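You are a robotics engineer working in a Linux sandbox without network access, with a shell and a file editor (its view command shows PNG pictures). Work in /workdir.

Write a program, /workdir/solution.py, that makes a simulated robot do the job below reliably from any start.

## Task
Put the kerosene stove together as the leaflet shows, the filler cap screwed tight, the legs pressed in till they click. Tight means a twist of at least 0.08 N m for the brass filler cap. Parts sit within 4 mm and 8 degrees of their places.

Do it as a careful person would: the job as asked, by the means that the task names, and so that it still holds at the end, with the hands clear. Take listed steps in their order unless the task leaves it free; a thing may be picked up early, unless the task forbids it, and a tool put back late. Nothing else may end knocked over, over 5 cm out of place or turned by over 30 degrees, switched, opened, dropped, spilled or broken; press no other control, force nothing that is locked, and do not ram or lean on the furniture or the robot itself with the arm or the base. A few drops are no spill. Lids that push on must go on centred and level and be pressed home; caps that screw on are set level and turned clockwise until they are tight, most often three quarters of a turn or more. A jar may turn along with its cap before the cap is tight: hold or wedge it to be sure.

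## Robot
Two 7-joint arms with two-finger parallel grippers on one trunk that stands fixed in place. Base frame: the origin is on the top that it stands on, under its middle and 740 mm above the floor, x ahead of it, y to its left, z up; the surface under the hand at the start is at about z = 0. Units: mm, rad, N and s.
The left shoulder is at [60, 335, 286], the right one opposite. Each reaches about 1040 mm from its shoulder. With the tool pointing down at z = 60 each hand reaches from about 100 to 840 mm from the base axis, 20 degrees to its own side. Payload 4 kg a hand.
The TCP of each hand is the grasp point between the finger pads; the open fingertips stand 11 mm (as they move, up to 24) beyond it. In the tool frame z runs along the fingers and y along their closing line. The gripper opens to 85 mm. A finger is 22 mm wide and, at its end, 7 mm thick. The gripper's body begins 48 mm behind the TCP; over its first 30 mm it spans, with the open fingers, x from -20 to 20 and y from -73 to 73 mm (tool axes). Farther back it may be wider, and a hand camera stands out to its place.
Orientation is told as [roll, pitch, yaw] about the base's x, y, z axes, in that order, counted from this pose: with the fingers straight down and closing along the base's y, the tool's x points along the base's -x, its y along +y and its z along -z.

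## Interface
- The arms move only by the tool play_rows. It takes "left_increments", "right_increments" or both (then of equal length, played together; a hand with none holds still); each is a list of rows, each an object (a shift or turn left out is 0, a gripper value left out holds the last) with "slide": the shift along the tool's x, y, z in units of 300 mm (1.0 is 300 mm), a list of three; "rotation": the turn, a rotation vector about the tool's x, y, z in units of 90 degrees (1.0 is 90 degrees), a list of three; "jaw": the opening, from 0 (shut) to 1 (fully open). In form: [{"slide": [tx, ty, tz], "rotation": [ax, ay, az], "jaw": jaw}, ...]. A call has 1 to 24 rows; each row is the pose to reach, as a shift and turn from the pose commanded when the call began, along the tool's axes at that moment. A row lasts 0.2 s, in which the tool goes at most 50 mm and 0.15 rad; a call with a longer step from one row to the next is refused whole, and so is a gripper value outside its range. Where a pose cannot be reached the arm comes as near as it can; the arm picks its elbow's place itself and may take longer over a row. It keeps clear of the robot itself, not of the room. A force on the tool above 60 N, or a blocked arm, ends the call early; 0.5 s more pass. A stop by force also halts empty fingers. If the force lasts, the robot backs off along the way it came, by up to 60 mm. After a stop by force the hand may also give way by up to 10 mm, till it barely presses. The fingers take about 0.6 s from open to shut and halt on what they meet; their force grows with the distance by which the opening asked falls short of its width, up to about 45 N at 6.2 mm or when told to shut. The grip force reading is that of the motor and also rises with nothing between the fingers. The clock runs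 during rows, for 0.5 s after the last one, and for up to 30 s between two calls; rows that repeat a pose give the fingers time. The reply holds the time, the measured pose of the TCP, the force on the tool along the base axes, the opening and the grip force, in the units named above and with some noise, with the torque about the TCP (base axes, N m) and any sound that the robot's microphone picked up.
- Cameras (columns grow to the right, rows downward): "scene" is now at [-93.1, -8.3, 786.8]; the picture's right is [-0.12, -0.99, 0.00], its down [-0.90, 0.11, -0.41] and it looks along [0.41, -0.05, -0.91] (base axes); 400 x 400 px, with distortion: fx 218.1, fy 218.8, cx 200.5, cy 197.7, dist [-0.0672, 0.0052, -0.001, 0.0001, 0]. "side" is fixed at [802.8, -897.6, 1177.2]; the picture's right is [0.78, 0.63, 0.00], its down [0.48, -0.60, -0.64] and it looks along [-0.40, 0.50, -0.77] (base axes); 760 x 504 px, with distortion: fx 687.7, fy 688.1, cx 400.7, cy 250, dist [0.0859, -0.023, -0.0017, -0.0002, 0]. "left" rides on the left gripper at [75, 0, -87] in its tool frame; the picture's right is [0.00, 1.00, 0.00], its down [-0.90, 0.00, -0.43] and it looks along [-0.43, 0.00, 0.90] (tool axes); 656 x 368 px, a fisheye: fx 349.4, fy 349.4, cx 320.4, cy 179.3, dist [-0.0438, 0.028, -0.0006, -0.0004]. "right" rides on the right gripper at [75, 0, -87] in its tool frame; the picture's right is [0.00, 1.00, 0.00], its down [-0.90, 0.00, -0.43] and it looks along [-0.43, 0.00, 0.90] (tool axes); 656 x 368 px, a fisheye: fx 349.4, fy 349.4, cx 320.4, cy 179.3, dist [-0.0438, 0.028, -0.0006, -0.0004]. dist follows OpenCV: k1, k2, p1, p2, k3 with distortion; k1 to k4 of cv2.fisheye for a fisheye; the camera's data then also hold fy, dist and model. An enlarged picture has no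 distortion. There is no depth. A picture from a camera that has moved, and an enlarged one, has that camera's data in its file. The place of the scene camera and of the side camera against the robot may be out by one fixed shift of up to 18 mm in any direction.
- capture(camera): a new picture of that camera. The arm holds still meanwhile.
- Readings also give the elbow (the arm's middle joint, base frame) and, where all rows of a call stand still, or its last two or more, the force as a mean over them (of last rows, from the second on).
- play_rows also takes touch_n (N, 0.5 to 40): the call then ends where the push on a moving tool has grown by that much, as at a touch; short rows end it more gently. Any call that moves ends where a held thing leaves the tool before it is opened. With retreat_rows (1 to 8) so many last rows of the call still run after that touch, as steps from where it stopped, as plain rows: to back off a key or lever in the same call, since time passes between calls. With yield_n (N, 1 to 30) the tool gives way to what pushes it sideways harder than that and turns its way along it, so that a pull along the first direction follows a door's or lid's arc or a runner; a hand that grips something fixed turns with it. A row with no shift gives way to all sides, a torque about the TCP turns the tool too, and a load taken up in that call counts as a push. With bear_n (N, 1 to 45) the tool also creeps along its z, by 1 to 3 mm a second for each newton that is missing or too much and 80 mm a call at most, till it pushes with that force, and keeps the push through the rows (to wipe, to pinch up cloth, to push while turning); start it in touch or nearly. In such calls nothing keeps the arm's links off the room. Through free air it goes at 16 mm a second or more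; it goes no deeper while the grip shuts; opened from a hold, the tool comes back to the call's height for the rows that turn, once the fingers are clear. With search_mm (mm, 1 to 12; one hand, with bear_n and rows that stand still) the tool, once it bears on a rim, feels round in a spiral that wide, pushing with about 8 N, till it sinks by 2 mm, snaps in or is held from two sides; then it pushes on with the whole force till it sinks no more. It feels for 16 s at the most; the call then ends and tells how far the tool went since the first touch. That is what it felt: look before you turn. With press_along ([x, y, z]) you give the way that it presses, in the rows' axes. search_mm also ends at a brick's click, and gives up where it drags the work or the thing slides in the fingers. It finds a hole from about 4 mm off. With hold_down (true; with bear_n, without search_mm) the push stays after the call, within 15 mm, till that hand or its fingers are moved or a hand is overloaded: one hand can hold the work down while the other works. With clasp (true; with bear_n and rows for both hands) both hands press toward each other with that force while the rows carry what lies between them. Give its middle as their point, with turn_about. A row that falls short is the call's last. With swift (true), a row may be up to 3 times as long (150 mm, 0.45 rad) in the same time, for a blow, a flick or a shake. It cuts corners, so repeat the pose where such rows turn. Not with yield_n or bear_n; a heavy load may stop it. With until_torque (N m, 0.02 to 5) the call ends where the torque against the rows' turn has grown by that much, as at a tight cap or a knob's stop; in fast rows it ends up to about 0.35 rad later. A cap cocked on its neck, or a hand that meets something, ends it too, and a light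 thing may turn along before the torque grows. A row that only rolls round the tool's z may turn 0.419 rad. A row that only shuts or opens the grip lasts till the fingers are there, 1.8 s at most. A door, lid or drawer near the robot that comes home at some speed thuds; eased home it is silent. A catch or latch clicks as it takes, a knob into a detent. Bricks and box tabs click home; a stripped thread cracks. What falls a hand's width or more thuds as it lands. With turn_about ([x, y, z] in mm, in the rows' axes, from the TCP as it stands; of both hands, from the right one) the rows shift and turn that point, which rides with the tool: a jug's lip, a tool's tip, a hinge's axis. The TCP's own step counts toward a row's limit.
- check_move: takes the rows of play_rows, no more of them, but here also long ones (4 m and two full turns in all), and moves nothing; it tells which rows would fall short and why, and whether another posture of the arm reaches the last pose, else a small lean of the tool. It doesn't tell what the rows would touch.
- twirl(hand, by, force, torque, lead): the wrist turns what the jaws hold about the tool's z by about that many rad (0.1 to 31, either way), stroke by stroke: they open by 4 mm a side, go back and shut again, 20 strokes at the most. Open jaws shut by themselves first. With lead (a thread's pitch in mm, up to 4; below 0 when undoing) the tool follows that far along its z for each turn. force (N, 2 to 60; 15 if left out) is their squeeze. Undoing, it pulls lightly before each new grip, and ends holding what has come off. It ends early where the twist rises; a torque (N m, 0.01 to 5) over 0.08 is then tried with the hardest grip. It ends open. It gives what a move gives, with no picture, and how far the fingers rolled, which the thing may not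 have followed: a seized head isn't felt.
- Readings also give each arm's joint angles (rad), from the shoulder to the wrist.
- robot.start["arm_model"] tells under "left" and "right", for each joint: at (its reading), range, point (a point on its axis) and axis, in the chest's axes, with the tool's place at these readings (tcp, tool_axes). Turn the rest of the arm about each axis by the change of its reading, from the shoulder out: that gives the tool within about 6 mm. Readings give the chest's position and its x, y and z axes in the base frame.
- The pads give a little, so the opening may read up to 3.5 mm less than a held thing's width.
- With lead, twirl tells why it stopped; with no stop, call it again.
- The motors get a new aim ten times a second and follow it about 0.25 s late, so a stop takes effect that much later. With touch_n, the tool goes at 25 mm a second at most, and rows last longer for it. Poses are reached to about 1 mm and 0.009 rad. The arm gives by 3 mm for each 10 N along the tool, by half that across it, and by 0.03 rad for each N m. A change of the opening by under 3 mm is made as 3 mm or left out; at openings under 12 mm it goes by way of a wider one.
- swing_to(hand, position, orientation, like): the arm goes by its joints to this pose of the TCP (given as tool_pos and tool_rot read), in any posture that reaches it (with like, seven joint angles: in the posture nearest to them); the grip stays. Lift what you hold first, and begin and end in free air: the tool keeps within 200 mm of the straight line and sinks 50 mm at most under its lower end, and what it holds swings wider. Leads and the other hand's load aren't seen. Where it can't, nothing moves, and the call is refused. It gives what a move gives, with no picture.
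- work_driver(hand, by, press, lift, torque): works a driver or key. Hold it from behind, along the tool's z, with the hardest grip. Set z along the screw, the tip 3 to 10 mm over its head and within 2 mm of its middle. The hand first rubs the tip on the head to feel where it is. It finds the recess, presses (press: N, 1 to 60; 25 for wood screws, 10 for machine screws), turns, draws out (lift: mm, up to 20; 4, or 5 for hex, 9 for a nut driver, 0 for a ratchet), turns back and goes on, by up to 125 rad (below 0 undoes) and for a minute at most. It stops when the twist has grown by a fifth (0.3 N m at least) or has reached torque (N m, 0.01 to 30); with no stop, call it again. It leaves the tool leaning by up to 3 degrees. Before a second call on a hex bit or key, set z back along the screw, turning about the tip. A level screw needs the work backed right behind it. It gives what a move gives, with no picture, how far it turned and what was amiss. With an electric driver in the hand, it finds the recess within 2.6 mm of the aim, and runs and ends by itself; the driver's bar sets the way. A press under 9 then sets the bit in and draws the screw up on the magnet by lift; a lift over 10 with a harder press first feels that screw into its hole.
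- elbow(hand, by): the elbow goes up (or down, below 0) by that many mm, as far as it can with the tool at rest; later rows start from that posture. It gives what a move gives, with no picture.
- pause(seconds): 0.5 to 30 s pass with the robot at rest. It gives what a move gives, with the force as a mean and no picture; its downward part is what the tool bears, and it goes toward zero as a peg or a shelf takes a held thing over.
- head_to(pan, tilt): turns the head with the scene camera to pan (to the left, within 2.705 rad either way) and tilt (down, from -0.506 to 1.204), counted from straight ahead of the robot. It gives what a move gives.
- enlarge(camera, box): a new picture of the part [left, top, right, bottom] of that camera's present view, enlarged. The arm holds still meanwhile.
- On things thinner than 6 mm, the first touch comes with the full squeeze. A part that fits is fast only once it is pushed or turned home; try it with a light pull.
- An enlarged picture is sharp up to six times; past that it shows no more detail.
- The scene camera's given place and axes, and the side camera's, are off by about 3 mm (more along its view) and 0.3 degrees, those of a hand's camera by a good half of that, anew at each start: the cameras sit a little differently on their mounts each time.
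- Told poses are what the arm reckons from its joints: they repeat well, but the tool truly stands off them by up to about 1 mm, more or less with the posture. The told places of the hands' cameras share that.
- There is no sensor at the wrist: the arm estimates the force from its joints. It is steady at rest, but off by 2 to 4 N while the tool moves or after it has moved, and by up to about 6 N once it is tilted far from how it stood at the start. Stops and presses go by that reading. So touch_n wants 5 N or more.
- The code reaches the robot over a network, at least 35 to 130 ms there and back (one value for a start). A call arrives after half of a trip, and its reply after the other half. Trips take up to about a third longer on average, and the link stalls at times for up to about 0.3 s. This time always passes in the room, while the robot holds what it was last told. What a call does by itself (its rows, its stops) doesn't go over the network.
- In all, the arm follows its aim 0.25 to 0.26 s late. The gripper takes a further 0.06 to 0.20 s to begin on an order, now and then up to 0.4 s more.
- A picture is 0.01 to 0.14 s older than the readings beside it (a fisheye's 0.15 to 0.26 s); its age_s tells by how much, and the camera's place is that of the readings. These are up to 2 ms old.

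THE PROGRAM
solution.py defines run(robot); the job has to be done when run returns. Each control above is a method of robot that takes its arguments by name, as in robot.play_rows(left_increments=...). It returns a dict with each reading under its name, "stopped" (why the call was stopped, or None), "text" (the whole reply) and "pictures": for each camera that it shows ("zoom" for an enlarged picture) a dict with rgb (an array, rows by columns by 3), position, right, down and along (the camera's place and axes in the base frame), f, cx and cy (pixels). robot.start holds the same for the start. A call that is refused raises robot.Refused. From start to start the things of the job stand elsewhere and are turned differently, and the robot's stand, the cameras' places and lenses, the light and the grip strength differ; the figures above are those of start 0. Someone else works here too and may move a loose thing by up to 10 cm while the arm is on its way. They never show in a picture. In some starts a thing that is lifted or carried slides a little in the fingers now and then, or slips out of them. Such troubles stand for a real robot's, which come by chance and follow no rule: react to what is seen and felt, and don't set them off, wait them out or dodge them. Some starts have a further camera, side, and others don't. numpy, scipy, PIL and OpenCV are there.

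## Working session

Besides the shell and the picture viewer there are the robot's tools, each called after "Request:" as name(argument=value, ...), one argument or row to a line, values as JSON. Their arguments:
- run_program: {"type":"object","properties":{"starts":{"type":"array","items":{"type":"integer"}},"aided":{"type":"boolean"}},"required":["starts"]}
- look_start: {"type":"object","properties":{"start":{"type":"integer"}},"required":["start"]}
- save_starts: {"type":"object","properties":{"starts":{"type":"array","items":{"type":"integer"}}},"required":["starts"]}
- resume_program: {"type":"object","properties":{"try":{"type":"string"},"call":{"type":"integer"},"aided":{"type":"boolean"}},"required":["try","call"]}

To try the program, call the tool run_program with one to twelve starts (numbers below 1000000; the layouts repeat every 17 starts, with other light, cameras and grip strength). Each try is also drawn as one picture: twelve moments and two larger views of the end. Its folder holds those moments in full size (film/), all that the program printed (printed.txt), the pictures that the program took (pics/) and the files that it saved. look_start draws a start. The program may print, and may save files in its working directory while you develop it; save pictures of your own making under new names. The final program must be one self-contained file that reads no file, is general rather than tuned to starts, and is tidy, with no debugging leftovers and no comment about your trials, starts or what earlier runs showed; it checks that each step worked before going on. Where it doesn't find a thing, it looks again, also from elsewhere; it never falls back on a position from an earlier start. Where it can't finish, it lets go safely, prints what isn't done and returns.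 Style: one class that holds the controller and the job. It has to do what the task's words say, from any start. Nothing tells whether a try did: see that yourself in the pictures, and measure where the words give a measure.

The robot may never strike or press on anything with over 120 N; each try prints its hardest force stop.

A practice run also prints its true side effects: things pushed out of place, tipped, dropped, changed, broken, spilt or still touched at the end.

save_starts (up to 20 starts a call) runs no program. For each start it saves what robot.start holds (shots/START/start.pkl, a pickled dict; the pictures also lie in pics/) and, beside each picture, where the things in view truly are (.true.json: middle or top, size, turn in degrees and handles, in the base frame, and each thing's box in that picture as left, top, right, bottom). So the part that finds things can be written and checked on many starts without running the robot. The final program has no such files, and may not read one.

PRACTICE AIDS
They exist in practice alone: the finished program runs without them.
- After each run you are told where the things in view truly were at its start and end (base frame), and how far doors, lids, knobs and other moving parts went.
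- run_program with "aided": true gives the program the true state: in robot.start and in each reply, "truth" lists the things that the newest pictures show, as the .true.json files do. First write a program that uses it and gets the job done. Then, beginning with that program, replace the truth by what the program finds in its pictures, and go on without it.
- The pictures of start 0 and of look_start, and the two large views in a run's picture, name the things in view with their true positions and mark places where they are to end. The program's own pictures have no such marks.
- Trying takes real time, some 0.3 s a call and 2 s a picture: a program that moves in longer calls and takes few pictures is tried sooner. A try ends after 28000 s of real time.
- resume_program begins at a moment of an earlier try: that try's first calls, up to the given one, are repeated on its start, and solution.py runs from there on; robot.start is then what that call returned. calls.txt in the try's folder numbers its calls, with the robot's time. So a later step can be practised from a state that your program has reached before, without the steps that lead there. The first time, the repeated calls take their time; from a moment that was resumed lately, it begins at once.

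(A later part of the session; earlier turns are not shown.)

```bash
cd /workdir/dev; cat src/e_class.py
```

```text
# ---------------------------------------------------------------- the job

class StoveBuilder:
    """Drives both arms to put the stove together."""

    def __init__(self, robot):
        self.robot, self.now = robot, robot.start
        self.arms = {hand: arm_geometry(self.now["arm_model"][hand], self.now["chest position"]) for hand in HANDS}
        self.pillars = {hand: arm_things(arm, np.zeros(7))[:2] for hand, arm in self.arms.items()}
        self.lenses = {hand: self.now["pictures"][hand] for hand in HANDS}
        self.mounts = {hand: inverse(self.tool(hand)) @ camera_pose(self.lenses[hand]) for hand in HANDS}
        self.corrections = {hand: np.eye(4) for hand in HANDS}
        self.calibrated = set()
        self.table = table_outline(self.now["pictures"]["scene"])
        self.bounds = elbow_room(self.table)
        self.tank, self.things, self.lost = new_thing("tank"), [], []
        self.held, self.way_out = dict.fromkeys(HANDS), dict.fromkeys(HANDS, Z)
        self.steps = [Record(kind=kind, base=base, place=place, depth=depth, part=None, done=False, tries=0, seconds=0)
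                      for kind, base, place, depth in STEPS]
        self.goals, self.shunned, self.phantoms = [], [], []
        self.trail = {hand: [] for hand in HANDS}
        self.moved, self.snapped = True, False

    # ------------------------------------------------------------ readings and moves

    def act(self, control, **arguments):
        """Call a control that moves something, keep its readings, and see that no load has slipped out."""
        self.now = getattr(self.robot, control)(**arguments)
        self.moved = control != "pause"
        self.snapped |= "snap" in self.now["text"]
        for hand, part in self.held.items():
            if part:
                part.pose = self.tool(hand) @ part.in_hand
                if self.opening(hand) < 0.4 * part.grip.width:
                    self.held[hand] = None
                    self.lose(part)
                    raise RuntimeError(f"the {part.kind} slipped out of the {hand} hand")
        return self.now

    def attempt(self, step, *arguments):
        """Whether a step works.  If not, the pose last gone to is shunned from then on."""
        try:
            step(*arguments)
        except (RuntimeError, ValueError, LookupError, self.robot.Refused) as trouble:
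            print(trouble)
            self.shunned += self.goals[-1:]
            return False
        return True

    def dislike(self, hand, tool):
        """A cost for tool poses near or under those at which something went wrong, and more if turned alike."""
        return sum(1 + 2 * (np.abs(pose - tool)[:3, :3].max() < 0.4) for side, pose in self.shunned
                   if side == hand and np.linalg.norm((pose - tool)[:2, 3]) < 30)

    def tool(self, hand):
        rotation = Rotation.from_euler("xyz", self.now[hand + "_tool_rot"]).as_matrix() @ DOWN
        return frame(self.now[hand + "_tool_pos"], rotation)

    def joints(self, hand):
        return np.array(self.now[hand + "_joint angles"])

    def opening(self, hand):
        return self.now[hand + "_gripper_width"]

    def rows(self, hand, goal, step):
        """Rows that take the tool straight to a pose, with steps of at most that many mm."""
        move = inverse(self.tool(hand)) @ goal
        rotation = Rotation.from_matrix(move[:3, :3]).as_rotvec()
        count = int(min(24, max(np.linalg.norm(move[:3, 3]) / step, np.linalg.norm(rotation) / 0.12) + 1))
        return [{"slide": (move[:3, 3] * part / 300).tolist(), "rotation": (rotation * part / (np.pi / 2)).tolist()}
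                for part in np.arange(1, count + 1) / count]

    def line(self, hand, goal, step=30.0, **options):
        """Move straight to a pose.  Gives why the move was stopped, or None."""
        return self.act("play_rows", **{hand + "_increments": self.rows(hand, goal, step)}, **options)["stopped"]

    def reach(self, hand, goal, tolerance=2.0, point=(0, 0, 0)):
        """Move straight to a pose through free air, and correct till a point of the tool frame is there."""
        for _ in range(4):
            tool = self.tool(hand)
            miss = carried(goal, point) - carried(tool, point)
            askew = Rotation.from_matrix(goal[:3, :3] @ tool[:3, :3].T).magnitude() > 0.013
            if not askew and np.linalg.norm(miss * (1, 1, 0.4)) < tolerance:
                return
            wary = {"touch_n": 14} if self.held[hand] and miss[2] < 5 else {}
            gain = 1 if np.abs(miss).max() > 1.2 else 0.7
            stopped = self.line(hand, goal if askew else shifted(tool, gain * miss), **wary)
            if stopped:
                raise RuntimeError(f"the {hand} hand was stopped: {stopped}")
        if np.linalg.norm(self.tool(hand)[:3, 3] - goal[:3, 3]) > 4:
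            raise RuntimeError(f"the {hand} hand fell short")

    def push(self, hand, shift, step, touch):
        """Go straight by a shift until the force has grown by touch.  Gives how many mm were left."""
        goal = shifted(self.tool(hand), shift)
        self.line(hand, goal, step, touch_n=touch)
        return (goal - self.tool(hand))[:3, 3] @ unit(shift)

    def roll(self, hand, angle, step, lead=0.0):
        """Turn the tool about its z, following a thread of that lead."""
        angles = np.linspace(0, angle, int(abs(angle) / step) + 2)[1:]
        rows = [{"slide": [0, 0, lead * part / (2 * np.pi) / 300], "rotation": [0, 0, part / (np.pi / 2)]}
                for part in angles.tolist()]
        if self.act("play_rows", **{hand + "_increments": rows})["stopped"]:
            raise RuntimeError(f"the {hand} hand was stopped: {self.now['stopped']}")

    def set_jaw(self, hand, opening):
        self.act("play_rows", **{hand + "_increments": [{"jaw": float(np.clip(opening / 85, 0, 1))}] * 2})

    # ------------------------------------------------------------ paths

    def body(self, hand):
        """An arm's links and its gripper as things."""
        gripper = Record(kind="hand", model=hand_model(round(self.opening(hand))), pose=self.tool(hand))
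        return arm_things(self.arms[hand], self.joints(hand)) + [gripper]

    def standing(self, *but):
        """The things that are in no hand, but for those named."""
        return [thing for thing in self.things if not any(thing is other for other in (*but, *self.held.values()))]

    def obstacles(self, *but):
        """The things that stand, but for those named, and the fixed parts of the robot."""
        return [MAST, *self.standing(*but), *(pillar[0] for pillar in self.pillars.values())]

    def of_kind(self, kind):
        return [thing for thing in self.things if thing.kind == kind]

    def stove(self, *but):
        """The tank and the parts that are on it, but for those named."""
        return [self.tank] + [thing for thing in self.standing(self.tank, *but) if thing.fitted]

    def floor(self):
        """The height above which the hands miss the things whose places are not known."""
        return max((sought.model.high[2] + 20 for sought in self.lost), default=0.0)

    def from_walls(self, places):
        """For each set of places of an arm's joints, how far the arm stays inside its bounds."""
        return -(outside(self.bounds, places[:, 3:]) + (58, 52, 52, 100, 75)).max(1)

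    def room(self, hand, joints, other_arm, floor=0.0):
        """The least distances from an arm and its load in the postures: to things, and to the robot or the walls."""
        places, tools = forward(self.arms[hand], joints)
        points = hand_model(round(self.opening(hand))).skin[::5]
        if self.held[hand]:
            points = np.vstack([points, carried(self.held[hand].in_hand, self.held[hand].model.skin[::5])])
        points, things, robot = carried(tools, points), self.standing(), [MAST, *other_arm]
        balls, radii = arm_balls(places)
        return np.array([
            min(gap(points, things), gap(balls[:, 6:], things, radii[6:]), points[..., 2].min() - floor),
            min(gap(points, [self.pillars[hand][0], *robot], 8.0), gap(balls[:, 6:], robot, radii[6:] + 8),
                self.from_walls(places).min())])

    def posture(self, hand, tool, near):
        """The handiest joint angles for a tool pose when coming from others, and their cost."""
        joints, cost = postures(self.arms[hand], tool)
        if len(joints):
            cost = cost + np.abs(joints - near) @ (0.2, 0.2, 0.2, 0.2, 0.2, 0.2, 0.1)
            cost[self.from_walls(forward(self.arms[hand], joints)[0]) < 15] = np.inf
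        return (joints[cost.argmin()], cost.min()) if np.isfinite(cost).any() else (None, np.inf)

    def sweep(self, first, last):
        """The postures that a swing goes through."""
        return np.linspace(first, last, int(np.abs(last - first) @ (25, 25, 15, 20, 12, 12, 6)) + 2)

    def detours(self, hand, here, halfway):
        """Rows of postures to go by: none, one out in the open, or back through those that the arm came by."""
        yield []
        shoulder = self.arms[hand].points[1]
        for bearing in (np.arctan2(*(halfway - shoulder)[1::-1]), 0):
            for yaw in (np.pi, np.pi / 2, -np.pi / 2):
                yield [self.posture(hand, tool_pose(shoulder + polar(400, bearing, 90), yaw), here)[0]]
        for count in range(1, min(len(self.trail[hand]), 6) + 1):
            yield self.trail[hand][::-1][:count]

    def route(self, hand, here, goal, other_arm):
        """A free way from a posture to a tool pose: how far to rise first, and the postures to swing through."""
        start, at_start = forward(self.arms[hand], here)[1][0], self.room(hand, here, other_arm)
        for detour in self.detours(hand, here, (start + goal)[:3, 3] / 2):
            close = []
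            for height in np.arange(min(start[2, 3], goal[2, 3]), 420, 30):
                rise, above = max(0, height - start[2, 3]), shifted(goal, Z * max(0, height - goal[2, 3]))
                stops = [here if rise < 1 else self.posture(hand, shifted(start, rise * Z), here)[0], *detour]
                for pose in (above, goal):
                    stops.append(None if stops[-1] is None else self.posture(hand, pose, stops[-1])[0])
                if any(stop is None for stop in stops) or np.abs(stops[-1] - stops[-2])[[3, 5, 6]].max() > 1.2:
                    continue
                up, *swings, down = (self.sweep(a, b) for a, b in zip([here, *stops], stops))
                at_goal = np.maximum(self.room(hand, stops[-1], other_arm), (-np.inf, 4))
                at_ends = self.room(hand, np.vstack([up, down]), other_arm)
                if any(at_ends < np.minimum(np.minimum(at_start, at_goal) - 1, 4)):
                    break
                free = self.room(hand, np.vstack(swings), other_arm, self.floor())
                if free[0] > 1 and all(free > np.minimum(at_ends - 1.5, 14)):
                    close.append((free[0], rise, swings))
                    if free[0] > 14:
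                        break
            if close:
                return max(close, key=lambda way: way[0])[1:]
        return None

    def can_get(self, hand, here, goal):
        """Whether there is a way from a posture to a tool pose once the other arm has moved aside."""
        return self.route(hand, here, goal, self.pillars[OTHER[hand]]) is not None

    def travel(self, hand, goal):
        """Bring the tool to a pose by a free way, moving the other arm aside if need be."""
        self.goals.append((hand, goal))
        route = self.route(hand, self.joints(hand), goal, self.body(OTHER[hand]))
        if route is None:
            self.park(OTHER[hand], goal)
            route = self.route(hand, self.joints(hand), goal, self.body(OTHER[hand]))
        if route is None:
            raise RuntimeError(f"the {hand} hand has no free way")
        self.follow(hand, route, goal)

    def swing(self, hand, first, last):
        """Go from one posture to another by the joints or, where the robot will not, in short straight moves."""
        tools = forward(self.arms[hand], np.linspace(first, last, int(np.abs(last - first).max() / 0.2) + 2))[1]
        angles = Rotation.from_matrix(tools[-1, :3, :3] @ DOWN).as_euler("xyz")
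        try:
            self.act("swing_to", hand=hand, position=tools[-1, :3, 3].tolist(), orientation=angles.tolist(),
                     like=last.tolist())
        except self.robot.Refused:
            for tool in tools[1:]:
                self.reach(hand, tool, 5.0)
        else:
            if self.now["stopped"]:
                raise RuntimeError(f"the {hand} hand was stopped: {self.now['stopped']}")

    def follow(self, hand, route, goal):
        """Go along a route and on to its goal."""
        rise, paths = route
        self.reach(hand, shifted(self.tool(hand), rise * Z), 5.0)
        for path in paths:
            self.trail[hand].append(path[0])
            stops = np.linspace(path[0], path[-1], int(np.abs(path[-1] - path[0])[:6].max() / 1.1) + 2)
            for first, last in zip(stops, stops[1:]):
                self.swing(hand, first, last)
        self.reach(hand, goal, 3.0)

    def park(self, hand, *busy):
        """Take an arm up and away from the stove and from the poses that the other one needs."""
        other_arm, shoulder, choices = self.body(OTHER[hand]), self.arms[hand].points[1], []
        enough = np.minimum(self.room(hand, self.joints(hand), other_arm) - 1.5, 15)
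        avoided = np.array([pose[:3, 3] for pose in busy] + [thing.pose[:3, 3] for thing in self.of_kind("tank")])
        for bearing in np.arange(-30, 106, 15) * DEG * np.sign(shoulder[1]):
            for radius in (260, 340):
                place = shoulder + polar(radius, bearing, 105)
                apart = np.linalg.norm((avoided.reshape(-1, 3) - place)[:, :2], axis=1).min(initial=420)
                for yaw in np.arange(0, 360, 45) * DEG:
                    tool = tool_pose(place, yaw)
                    joints, cost = self.posture(hand, tool, self.joints(hand))
                    if joints is not None and all(self.room(hand, joints, other_arm) > enough):
                        choices.append((cost - apart / 60, len(choices), tool))
        for _, _, tool in sorted(choices)[:15]:
            route = self.route(hand, self.joints(hand), tool, other_arm)
            if route:
                return self.follow(hand, route, tool)
        raise RuntimeError(f"the {hand} arm cannot get out of the way")

    def take_turn(self, hand, *busy):
        """See that the other arm leaves this one room at the stove and at the poses, letting it out if need be."""
        other = OTHER[hand]
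        tool = self.tool(other)
        places = [pose[:3, 3] for pose in busy] + [thing.pose[:3, 3] for thing in self.of_kind("tank")]
        in_the_way = tool[2, 3] < 330 or any(np.linalg.norm((place - tool[:3, 3])[:2]) < 300 for place in places)
        if in_the_way and not self.attempt(self.park, other, *busy):
            self.park(hand, tool, *busy)
< truncated lines 271-286 >
...  picture = self.robot.enlarge(camera=hand, box=self.window(hand, points))["pictures"]["zoom"]
            scale = min(1.0, np.linalg.norm(points.mean(0) - picture["position"]) / picture["f"] / FINEST)
        robot = [MAST, *self.body(OTHER[hand]), *[self.body(hand)[k] for k in (0, 1, 4)]]
        return Record(rgb=cv2.resize(picture["rgb"], None, fx=scale, fy=scale, interpolation=cv2.INTER_AREA),
                      pose=camera_pose(picture) @ self.corrections[hand], f=picture["f"] * scale,
                      centre=(picture["cx"] * scale - 0.5, picture["cy"] * scale - 0.5), robot=robot, cache={},
                      fisheye=picture["dist"] if picture.get("model") == "fisheye" else None)

    def window(self, hand, points):
        """The box of a hand camera's picture that holds the points."""
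        lens = self.lenses[hand]
        whole = Record(pose=self.eye(hand, self.tool(hand)), f=lens["f"], centre=(lens["cx"], lens["cy"]),
                       fisheye=lens["dist"])
        pixels, size = project(whole, points), np.array(lens["rgb"].shape[1::-1])
        low, high = np.clip(pixels.min(0), 0, size), np.clip(pixels.max(0), 0, size)
        half = np.minimum(max((high - low).max() / 2 + 6, 50), size / 2)
        middle = np.clip((low + high) / 2, half, size - half)
        return [int(value) for value in (*(middle - half), *(middle + half))]

    def around(self, thing, margin):
        """Points that span a thing and a margin around it."""
        return np.vstack([surface(thing)[::3] + margin * way for way in (X, -X, Y, -Y)])

    def vantage(self, target, spot, hands=HANDS, sides=()):
        """The hand and tool pose that best bring a target, in plain sight, to a spot of the tool frame.

        It is seen from above, or from one of the directions given as sides.
        """
        choices = []
        for hand in hands:
            for lean in np.array([0, -20, 20, -40, 40]) * DEG:
                for yaw in np.arange(0, 360, 30) * DEG:
                    tool = tool_pose(target, yaw, lean) @ frame(-np.array(spot))
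                    joints, cost = self.posture(hand, tool, self.joints(hand))
                    if joints is not None:
                        sight = self.eye(hand, tool)[:3, 3] - target
                        cost += min((8 * angle_between(sight, side) for side in sides),
                                    default=2 * angle_between(sight, Z))
                        cost += np.linalg.norm(target - self.arms[hand].points[1]) / 150 + self.dislike(hand, tool)
                        choices.append((cost, len(choices), hand, tool, joints))
        probes = target + np.array([(0, 0, 0), (12, 0, 0), (-12, 0, 0), (0, 12, 0), (0, -12, 0)])
        for _, _, hand, tool, joints in sorted(choices):
            if self.room(hand, joints, self.pillars[OTHER[hand]], self.floor()).min() > 20 \
                    and hidden(probes, self.eye(hand, tool)[:3, 3], self.obstacles()).mean() < 0.5 \
                    and self.can_get(hand, self.joints(hand), tool):
                return hand, tool
        return None, None

    def go_to_see(self, target, spot, hands=HANDS, sides=()):
        """Take a camera to a vantage on a target.  Gives its hand."""
        for _ in range(3):
            hand, tool = self.vantage(target, spot, hands, sides)
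            if hand and self.attempt(self.take_turn, hand, tool, frame(target)) \
                    and self.attempt(self.travel, hand, tool):
                return hand
        raise RuntimeError("a place cannot be looked at")

    def look_from(self, sides, target, distance, points):
        """An enlarged picture of some points, taken that far from a target and from one of the sides."""
        return self.view(self.go_to_see(target, (0, 0, distance), sides=sides), points)

    # ------------------------------------------------------------ finding things

    def overlook(self, near=None):
        """Pictures of the table from high up and from a place outward, each of what the earlier ones show least."""
        spots = grid(self.table, 50) + 15 * Z
        interest = np.ones(len(spots))
        if near is not None:
            interest = 0.02 + np.exp(-((spots - near)[:, :2] ** 2).sum(1) / 120 ** 2)
        closeness = np.exp(-((spots[:, None] - spots) ** 2).sum(2) / (200 if near is None else 90) ** 2)
        for _ in range(22):
            best = (closeness @ interest).argmax()
            interest = interest * (1 - 0.6 * closeness[best])
            hand, tool = self.vantage(spots[best], (-90, 0, 345))
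            if hand and self.attempt(self.travel, hand, tool):
                view = self.view(hand)
                interest = interest * (1 - 0.9 * clarity(view, spots, self.things))
                yield view

    def find(self, sought, views, more):
        """Whether some pictures of the table, or else more, show a lost group, and a closer look bears that out."""
        batch = list(views)
        while True:
            guesses = [guess for view in batch for guess in search(sought, [view], self.things, self.table)
                       if guess.merit > SURE / 2 and guess.shown > 0.6]
            fresh = (guess for guess in sorted(guesses, key=lambda guess: -guess.merit)
                     if all(np.linalg.norm(middle(guess) - middle(tried)) > 20 for tried in sought.tried))
            for guess in islice(fresh, min(len(batch) + 1, 3)):
                sought.tried.append(guess)
                if self.attempt(self.examine, sought, guess):
                    return True
            batch = list(islice(more, 1))
            if not batch:
                return False
            views += batch

    def admit(self, found, pose):
        """Note a lost group as being at a pose."""
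        self.things += found.members
        self.lost = [sought for sought in self.lost if sought is not found]
        for member, place in zip(found.members, found.places):
            member.pose = pose @ place
            if member.kind in REVERSIBLE and member.pose[2, 2] < -0.1:
                member.pose = upended(member)

    def close_sight(self, sought, guess, across):
        """The best sight of a lost group near a guess, in a picture from above that leans either way along a line."""
        centre, size, lean = middle(guess), sought.model.size, 0.8 * np.append(across, 0)
        away = max(140 + size / 3, self.floor() + 60 - crown(guess)[2])
        view = self.look_from([Z + lean, Z - lean], crown(guess), away, self.around(guess, 20 + size / 8))
        poses = [twisted(guess.pose, np.array([0, 0, 0, 0, 0, yaw]), centre) for yaw in np.arange(0, 360, 60) * DEG]
        sights = [seen for seen in search(sought, [view], self.things, square(centre, 0.8 * size + 15), poses)
                  if seen.shown > 0.7 and np.linalg.norm(middle(seen) - centre) < 10 + size / 3
                  and outside(self.table, middle(seen)) < -10]
        for seen in sights:
            seen.merit += max(seen.support - 0.6, 0) * (seen.merit > SURE / 3)
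            seen.evidence = evidence([view], seen, self.things)
        least = 0.7 * max([SURE] + [seen.merit for seen in sights])
        sights = [seen for seen in sights if seen.merit > least]
        if not sights:
            raise RuntimeError(f"no {sought.kind} is where one seemed to be")
        return max(sights, key=lambda seen: (seen.merit > SURE, seen.evidence))

    def examine(self, sought, guess):
        """Note a lost group if a close look at its broad side, and in doubt one from its end, bears out a guess."""
        spreads, axes = np.linalg.eigh(np.cov(surface(guess)[:, :2].T))
        seen = self.close_sight(sought, guess, axes[:, 0] * (spreads[1] > 1.6 * spreads[0]))
        if seen.merit < SURE * (1.5 if sought.model.size < 60 else 1.0):
            again = self.close_sight(sought, seen, axes[:, 1])
            if seen.merit + again.merit < 2 * SURE or np.linalg.norm(middle(again) - middle(seen)) > 8:
                raise RuntimeError(f"what seemed to be the {sought.kind} is not")
            seen = max(seen, again, key=lambda sight: sight.support)
        self.admit(sought, seen.pose)

    def hunt(self, sought, near):
        """Look from all round for a part that may lie on or against others near a place.  Notes the best sight."""
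        if np.linalg.norm((near - middle(self.tank))[:2]) < 125:
            near = (near + 2 * middle(self.tank)) / 3
        if any(np.linalg.norm((near - seen.hunted_at)[:2]) < 15 for seen in sought.sights):
            return
        radius = 115 + sought.model.size / 4
        around = [thing for thing in self.things if thing.kind != "leaflet"
                  and np.linalg.norm((middle(thing) - near)[:2]) < radius + 30]
        target = np.append(near[:2], max([crown(thing)[2] for thing in around], default=20))
        points = near * (1, 1, 0) + [polar(radius, angle, z) for angle in range(7) for z in (0, target[2] + 20)]
        views = [self.look_from([polar(0.7, angle * DEG, 1)], target, 200, points) for angle in (45, 135, 225, 315)]
        for view in views if around else ():
            register(view, around, self.standing(*around))
        guesses = [sought.pose, sought.members[0].origin]
        seen = search_anywhere(sought.model, views, self.things, self.table, near, radius, guesses)
        seen.merit *= 0.7 ** sum(np.linalg.norm(middle(seen) - place) < 12 for place in self.phantoms)
        seen.hunted_at = near
        sought.sights.append(seen)

    def miss(self, sought):
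        """Note that a group of things has to be looked for."""
        self.things = [thing for thing in self.things if not any(thing is member for member in sought.members)]
        self.lost.append(sought)

    def lose(self, part):
        """Note that a part has to be looked for by itself, and so have those that it bore."""
        self.miss(group([part]))
        if not part.strayed:
            part.missed_at = middle(part)
        part.fitted, part.strayed, part.block, part.relaid = False, False, None, 0
        for step in self.steps:
            if step.part is part:
                step.part, step.done = None, False
            elif step.part and step.base == part.kind:
                self.lose(step.part)

    def doubt(self, thing, trouble="is not where it was"):
        """Give up on a thing's place: first together with all that it stands on, the next time by itself."""
        if thing.strayed:
            self.phantoms.append(middle(thing))
        if thing is self.tank or (thing.fitted and not thing.doubts):
            self.miss(group(self.stove()))
        elif thing.block and not thing.doubts:
            self.miss(group([thing.block] + [pin for pin in self.things if pin.block is thing.block]))
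        else:
            self.lose(thing)
        thing.doubts += 1
        raise RuntimeError(f"the {thing.kind} {trouble}")

    def pared(self, sought):
        """What is left of a lost group once the parts that are in doubt are looked for by themselves."""
        self.admit(sought, sought.pose)
        first, *others = sought.members
        for member in others:
            if member.doubts and (member.fitted or member.block):
                self.lose(member)
        self.miss(group([first] + [member for member in others if member.fitted or member.block]))
        return self.lost[-1]

    def retrieve(self, sought):
        """Find a lost group again: near its last place, then all over the table, and a part also among other things."""
        pictures, part, can_fall = self.overlook(middle(sought)), sought.members[0], sought.kind in STANCES
        sought.stances, sought.tried, sought.sights = STANCES.get(sought.kind, sought.stances), [], []

        def unsure(merit):
            return all(seen.merit < merit for seen in sought.sights)

        if self.find(sought, [], islice(pictures, 2)):
            return
        if any(member.doubts for member in sought.members[1:]):
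            return self.retrieve(self.pared(sought))
        if can_fall:
            self.attempt(self.hunt, sought, middle(sought))
        if (unsure(2 * SURE) or part.doubts > 1) and self.find(sought, [], pictures):
            return
        likely = [self.tank, *sorted(sought.tried, key=lambda guess: -guess.merit)[:2]]
        for place in [part.missed_at, *map(middle, likely)]:
            if can_fall and unsure(2 * SURE):
                self.attempt(self.hunt, sought, place)
        if unsure(SURE):
            raise RuntimeError(f"the {sought.kind} cannot be found")
        self.admit(sought, max(sought.sights, key=lambda seen: seen.merit).pose)
        part.strayed = True

    def survey(self):
        """Look over the table and find what is on it: large things first, as bits of them resemble the small ones."""
        for hand in HANDS:
            self.set_jaw(hand, 85)
            self.line(hand, shifted(self.tool(hand), Z * max(0, 370 - self.tool(hand)[2, 3])))
        singles = ("ring", "wide tube", "narrow tube", "spreader", "cap", "rest", "rest", "rest")
        self.lost = [group([new_thing("leaflet")]), stand("leg"), group([self.tank]), stand("wick"),
                     *(group([new_thing(kind)]) for kind in singles)]
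        leaflet, views, pictures = self.lost[0], [], self.overlook()
        for view in pictures:
            views.append(view)
            sights = search(leaflet, views, [], self.table) if len(views) >= 8 else []
            if sights and sights[0].merit > SURE * 8 / len(views) and sights[0].shown > 0.8:
                break
        else:
            raise RuntimeError("the leaflet cannot be found")
        self.admit(leaflet, sights[0].pose)
        for sought in list(self.lost):
            if self.find(sought, views, pictures) and sought.kind == "tank":
                all(self.attempt(self.calibrate, hand) for hand in HANDS)

    def calibrate(self, hand):
        """Find how a camera truly sits on its hand, by turning it above the tank."""
        tank, sights = self.tank, []
        self.go_to_see(crown(tank), (0, 0, 190), [hand])
        wrist, others = self.joints(hand), self.standing(tank)
        for last in sorted((-2.0, 0.0, 2.0), key=lambda angle: -angle * np.sign(wrist[6])):
            joints = np.append(wrist[:6], last + 0.5 * np.sign(wrist[6]))
            self.travel(hand, forward(self.arms[hand], joints)[1][0])
            view = self.view(hand, carried(tank.pose, [polar(98, angle, 60) for angle in np.arange(0, 6.3, 0.4)]))
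            seen = Record(model=tank.model, pose=tank.pose)
            if fit([view], seen, others, freedom_of([7 * X, 7 * Y, 4 * Z], [2 * DEG * Z])) > 0.3:
                sights.append((view, seen))
        if len(sights) < 3:
            self.doubt(tank)
        tank.pose, change = hand_eye(sights, others, shifted(sights[-1][1].pose, -Z * sights[-1][1].pose[2, 3]))
        self.corrections[hand] = self.corrections[hand] @ change
        self.calibrated.add(hand)
```

```bash
cd /workdir/dev; cat /tmp/w_old.txt; ps aux | grep walk | head; cat s143.py; cat s143b.py
```

```text
0 034_start29 16 . . . . . . . . . . . . . . 18s
1 034_start31 7 . . . . . . . R . . . . . . 37s
2 034_start33 16 . . . . . . . . . . . . . . 11s
3 034_start34 16 . . . . . . . . . . . . . . 23s
agent    16444  0.0  0.0   7696  3288 ?        S    07:25   0:00 timeout 520 python3 walk.py final_058.py range(12)
agent    16481  0.0  0.0   4320  2680 ?        S    07:29   0:00 grep walk
from off import *
def world(run):
    now=pickle.load(open('/workdir/runs/%s_start143/now.pkl'%run,'rb'))
    class R: start=now; Refused=KeyError
    import json
    for c in ('scene','left','right'):
        p=json.load(open('/workdir/runs/060_start143/pics/000_%s.json'%c)); p={k:(np.array(v) if isinstance(v,list) else v) for k,v in p.items()}; p['rgb']=cv2.imread('/workdir/runs/060_start143/pics/000_%s.png'%c)[...,::-1].copy(); now['pictures'][c]=p
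    b=StoveBuilder(R()); b.mounts=load('036_start59',593).mounts
    def put(kind,x,y,yaw=0): 
        t=new_thing(kind,frame((x,y,0),turn(Z,yaw*DEG))); b.things.append(t); return t
    b.tank=put('tank',292,-43); b.tank.fitted=True
    for a in (('narrow tube',524,45),('spreader',212,415),('wide tube',524,216),('ring',377,-278),('rest',130,-139),('rest',306,-504),('rest',225,-414),('cap',232,150),('leg',161,-229),('leg',186,-266),('leg',211,-303),('wick',352,198),('wick',389,117)): put(*a)
    t=put('leaflet',0,0,-90); t.pose=shifted(t.pose,(np.array((580,-300,0))-middle(t))*(1,1,0))
    return b
if __name__=='__main__':
    b=world('062'); print(b.table, b.arms['right'].limits)
    h='right'; here=b.joints(h); other=b.pillars['left']
    print('room here',b.room(h,here,other),'walls',b.from_walls(forward(b.arms[h],here)[0]))
    print('posture of own pose',b.posture(h,b.tool(h),here))
    b.follow=lambda *a: print('FOLLOW',a[1][0],[p[-1] for p in a[1][1]])
    b.body=lambda hand: b.pillars[hand]
    try: b.park(h)
    except RuntimeError as e: print(e)
    for goal in ([0.5,0.3,0,1.7,0,1.2,-1.5],[0.0,0.1,0,1.7,0,1.3,-2]):
        for q in b.sweep(here,np.array(goal))[::5]: print(q,b.room(h,q,other),b.from_walls(forward(b.arms[h],q)[0]))
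from s143 import *
b=world('061')
b.follow=lambda *a: print('FOLLOW',a[0],a[1][0],[p[-1] for p in a[1][1]],a[2][:3,3])
for h in HANDS:
    other=b.body(OTHER[h]); here=b.joints(h)
    print(h,'room here',b.room(h,here,other),'elbow',forward(b.arms[h],here)[0][0][[1,3,5,7]])
    _r=b.route
    def route(hand,here,goal,other_arm):
        r=_r(hand,here,goal,other_arm); print('  route to',goal[:3,3],b.posture(hand,goal,here)[0],r is not None); return r
    b.route=route
    try: b.park(h,b.tool(OTHER[h]),frame((232,150,20)))
    except RuntimeError as e: print(e)
    b.route=_r
```

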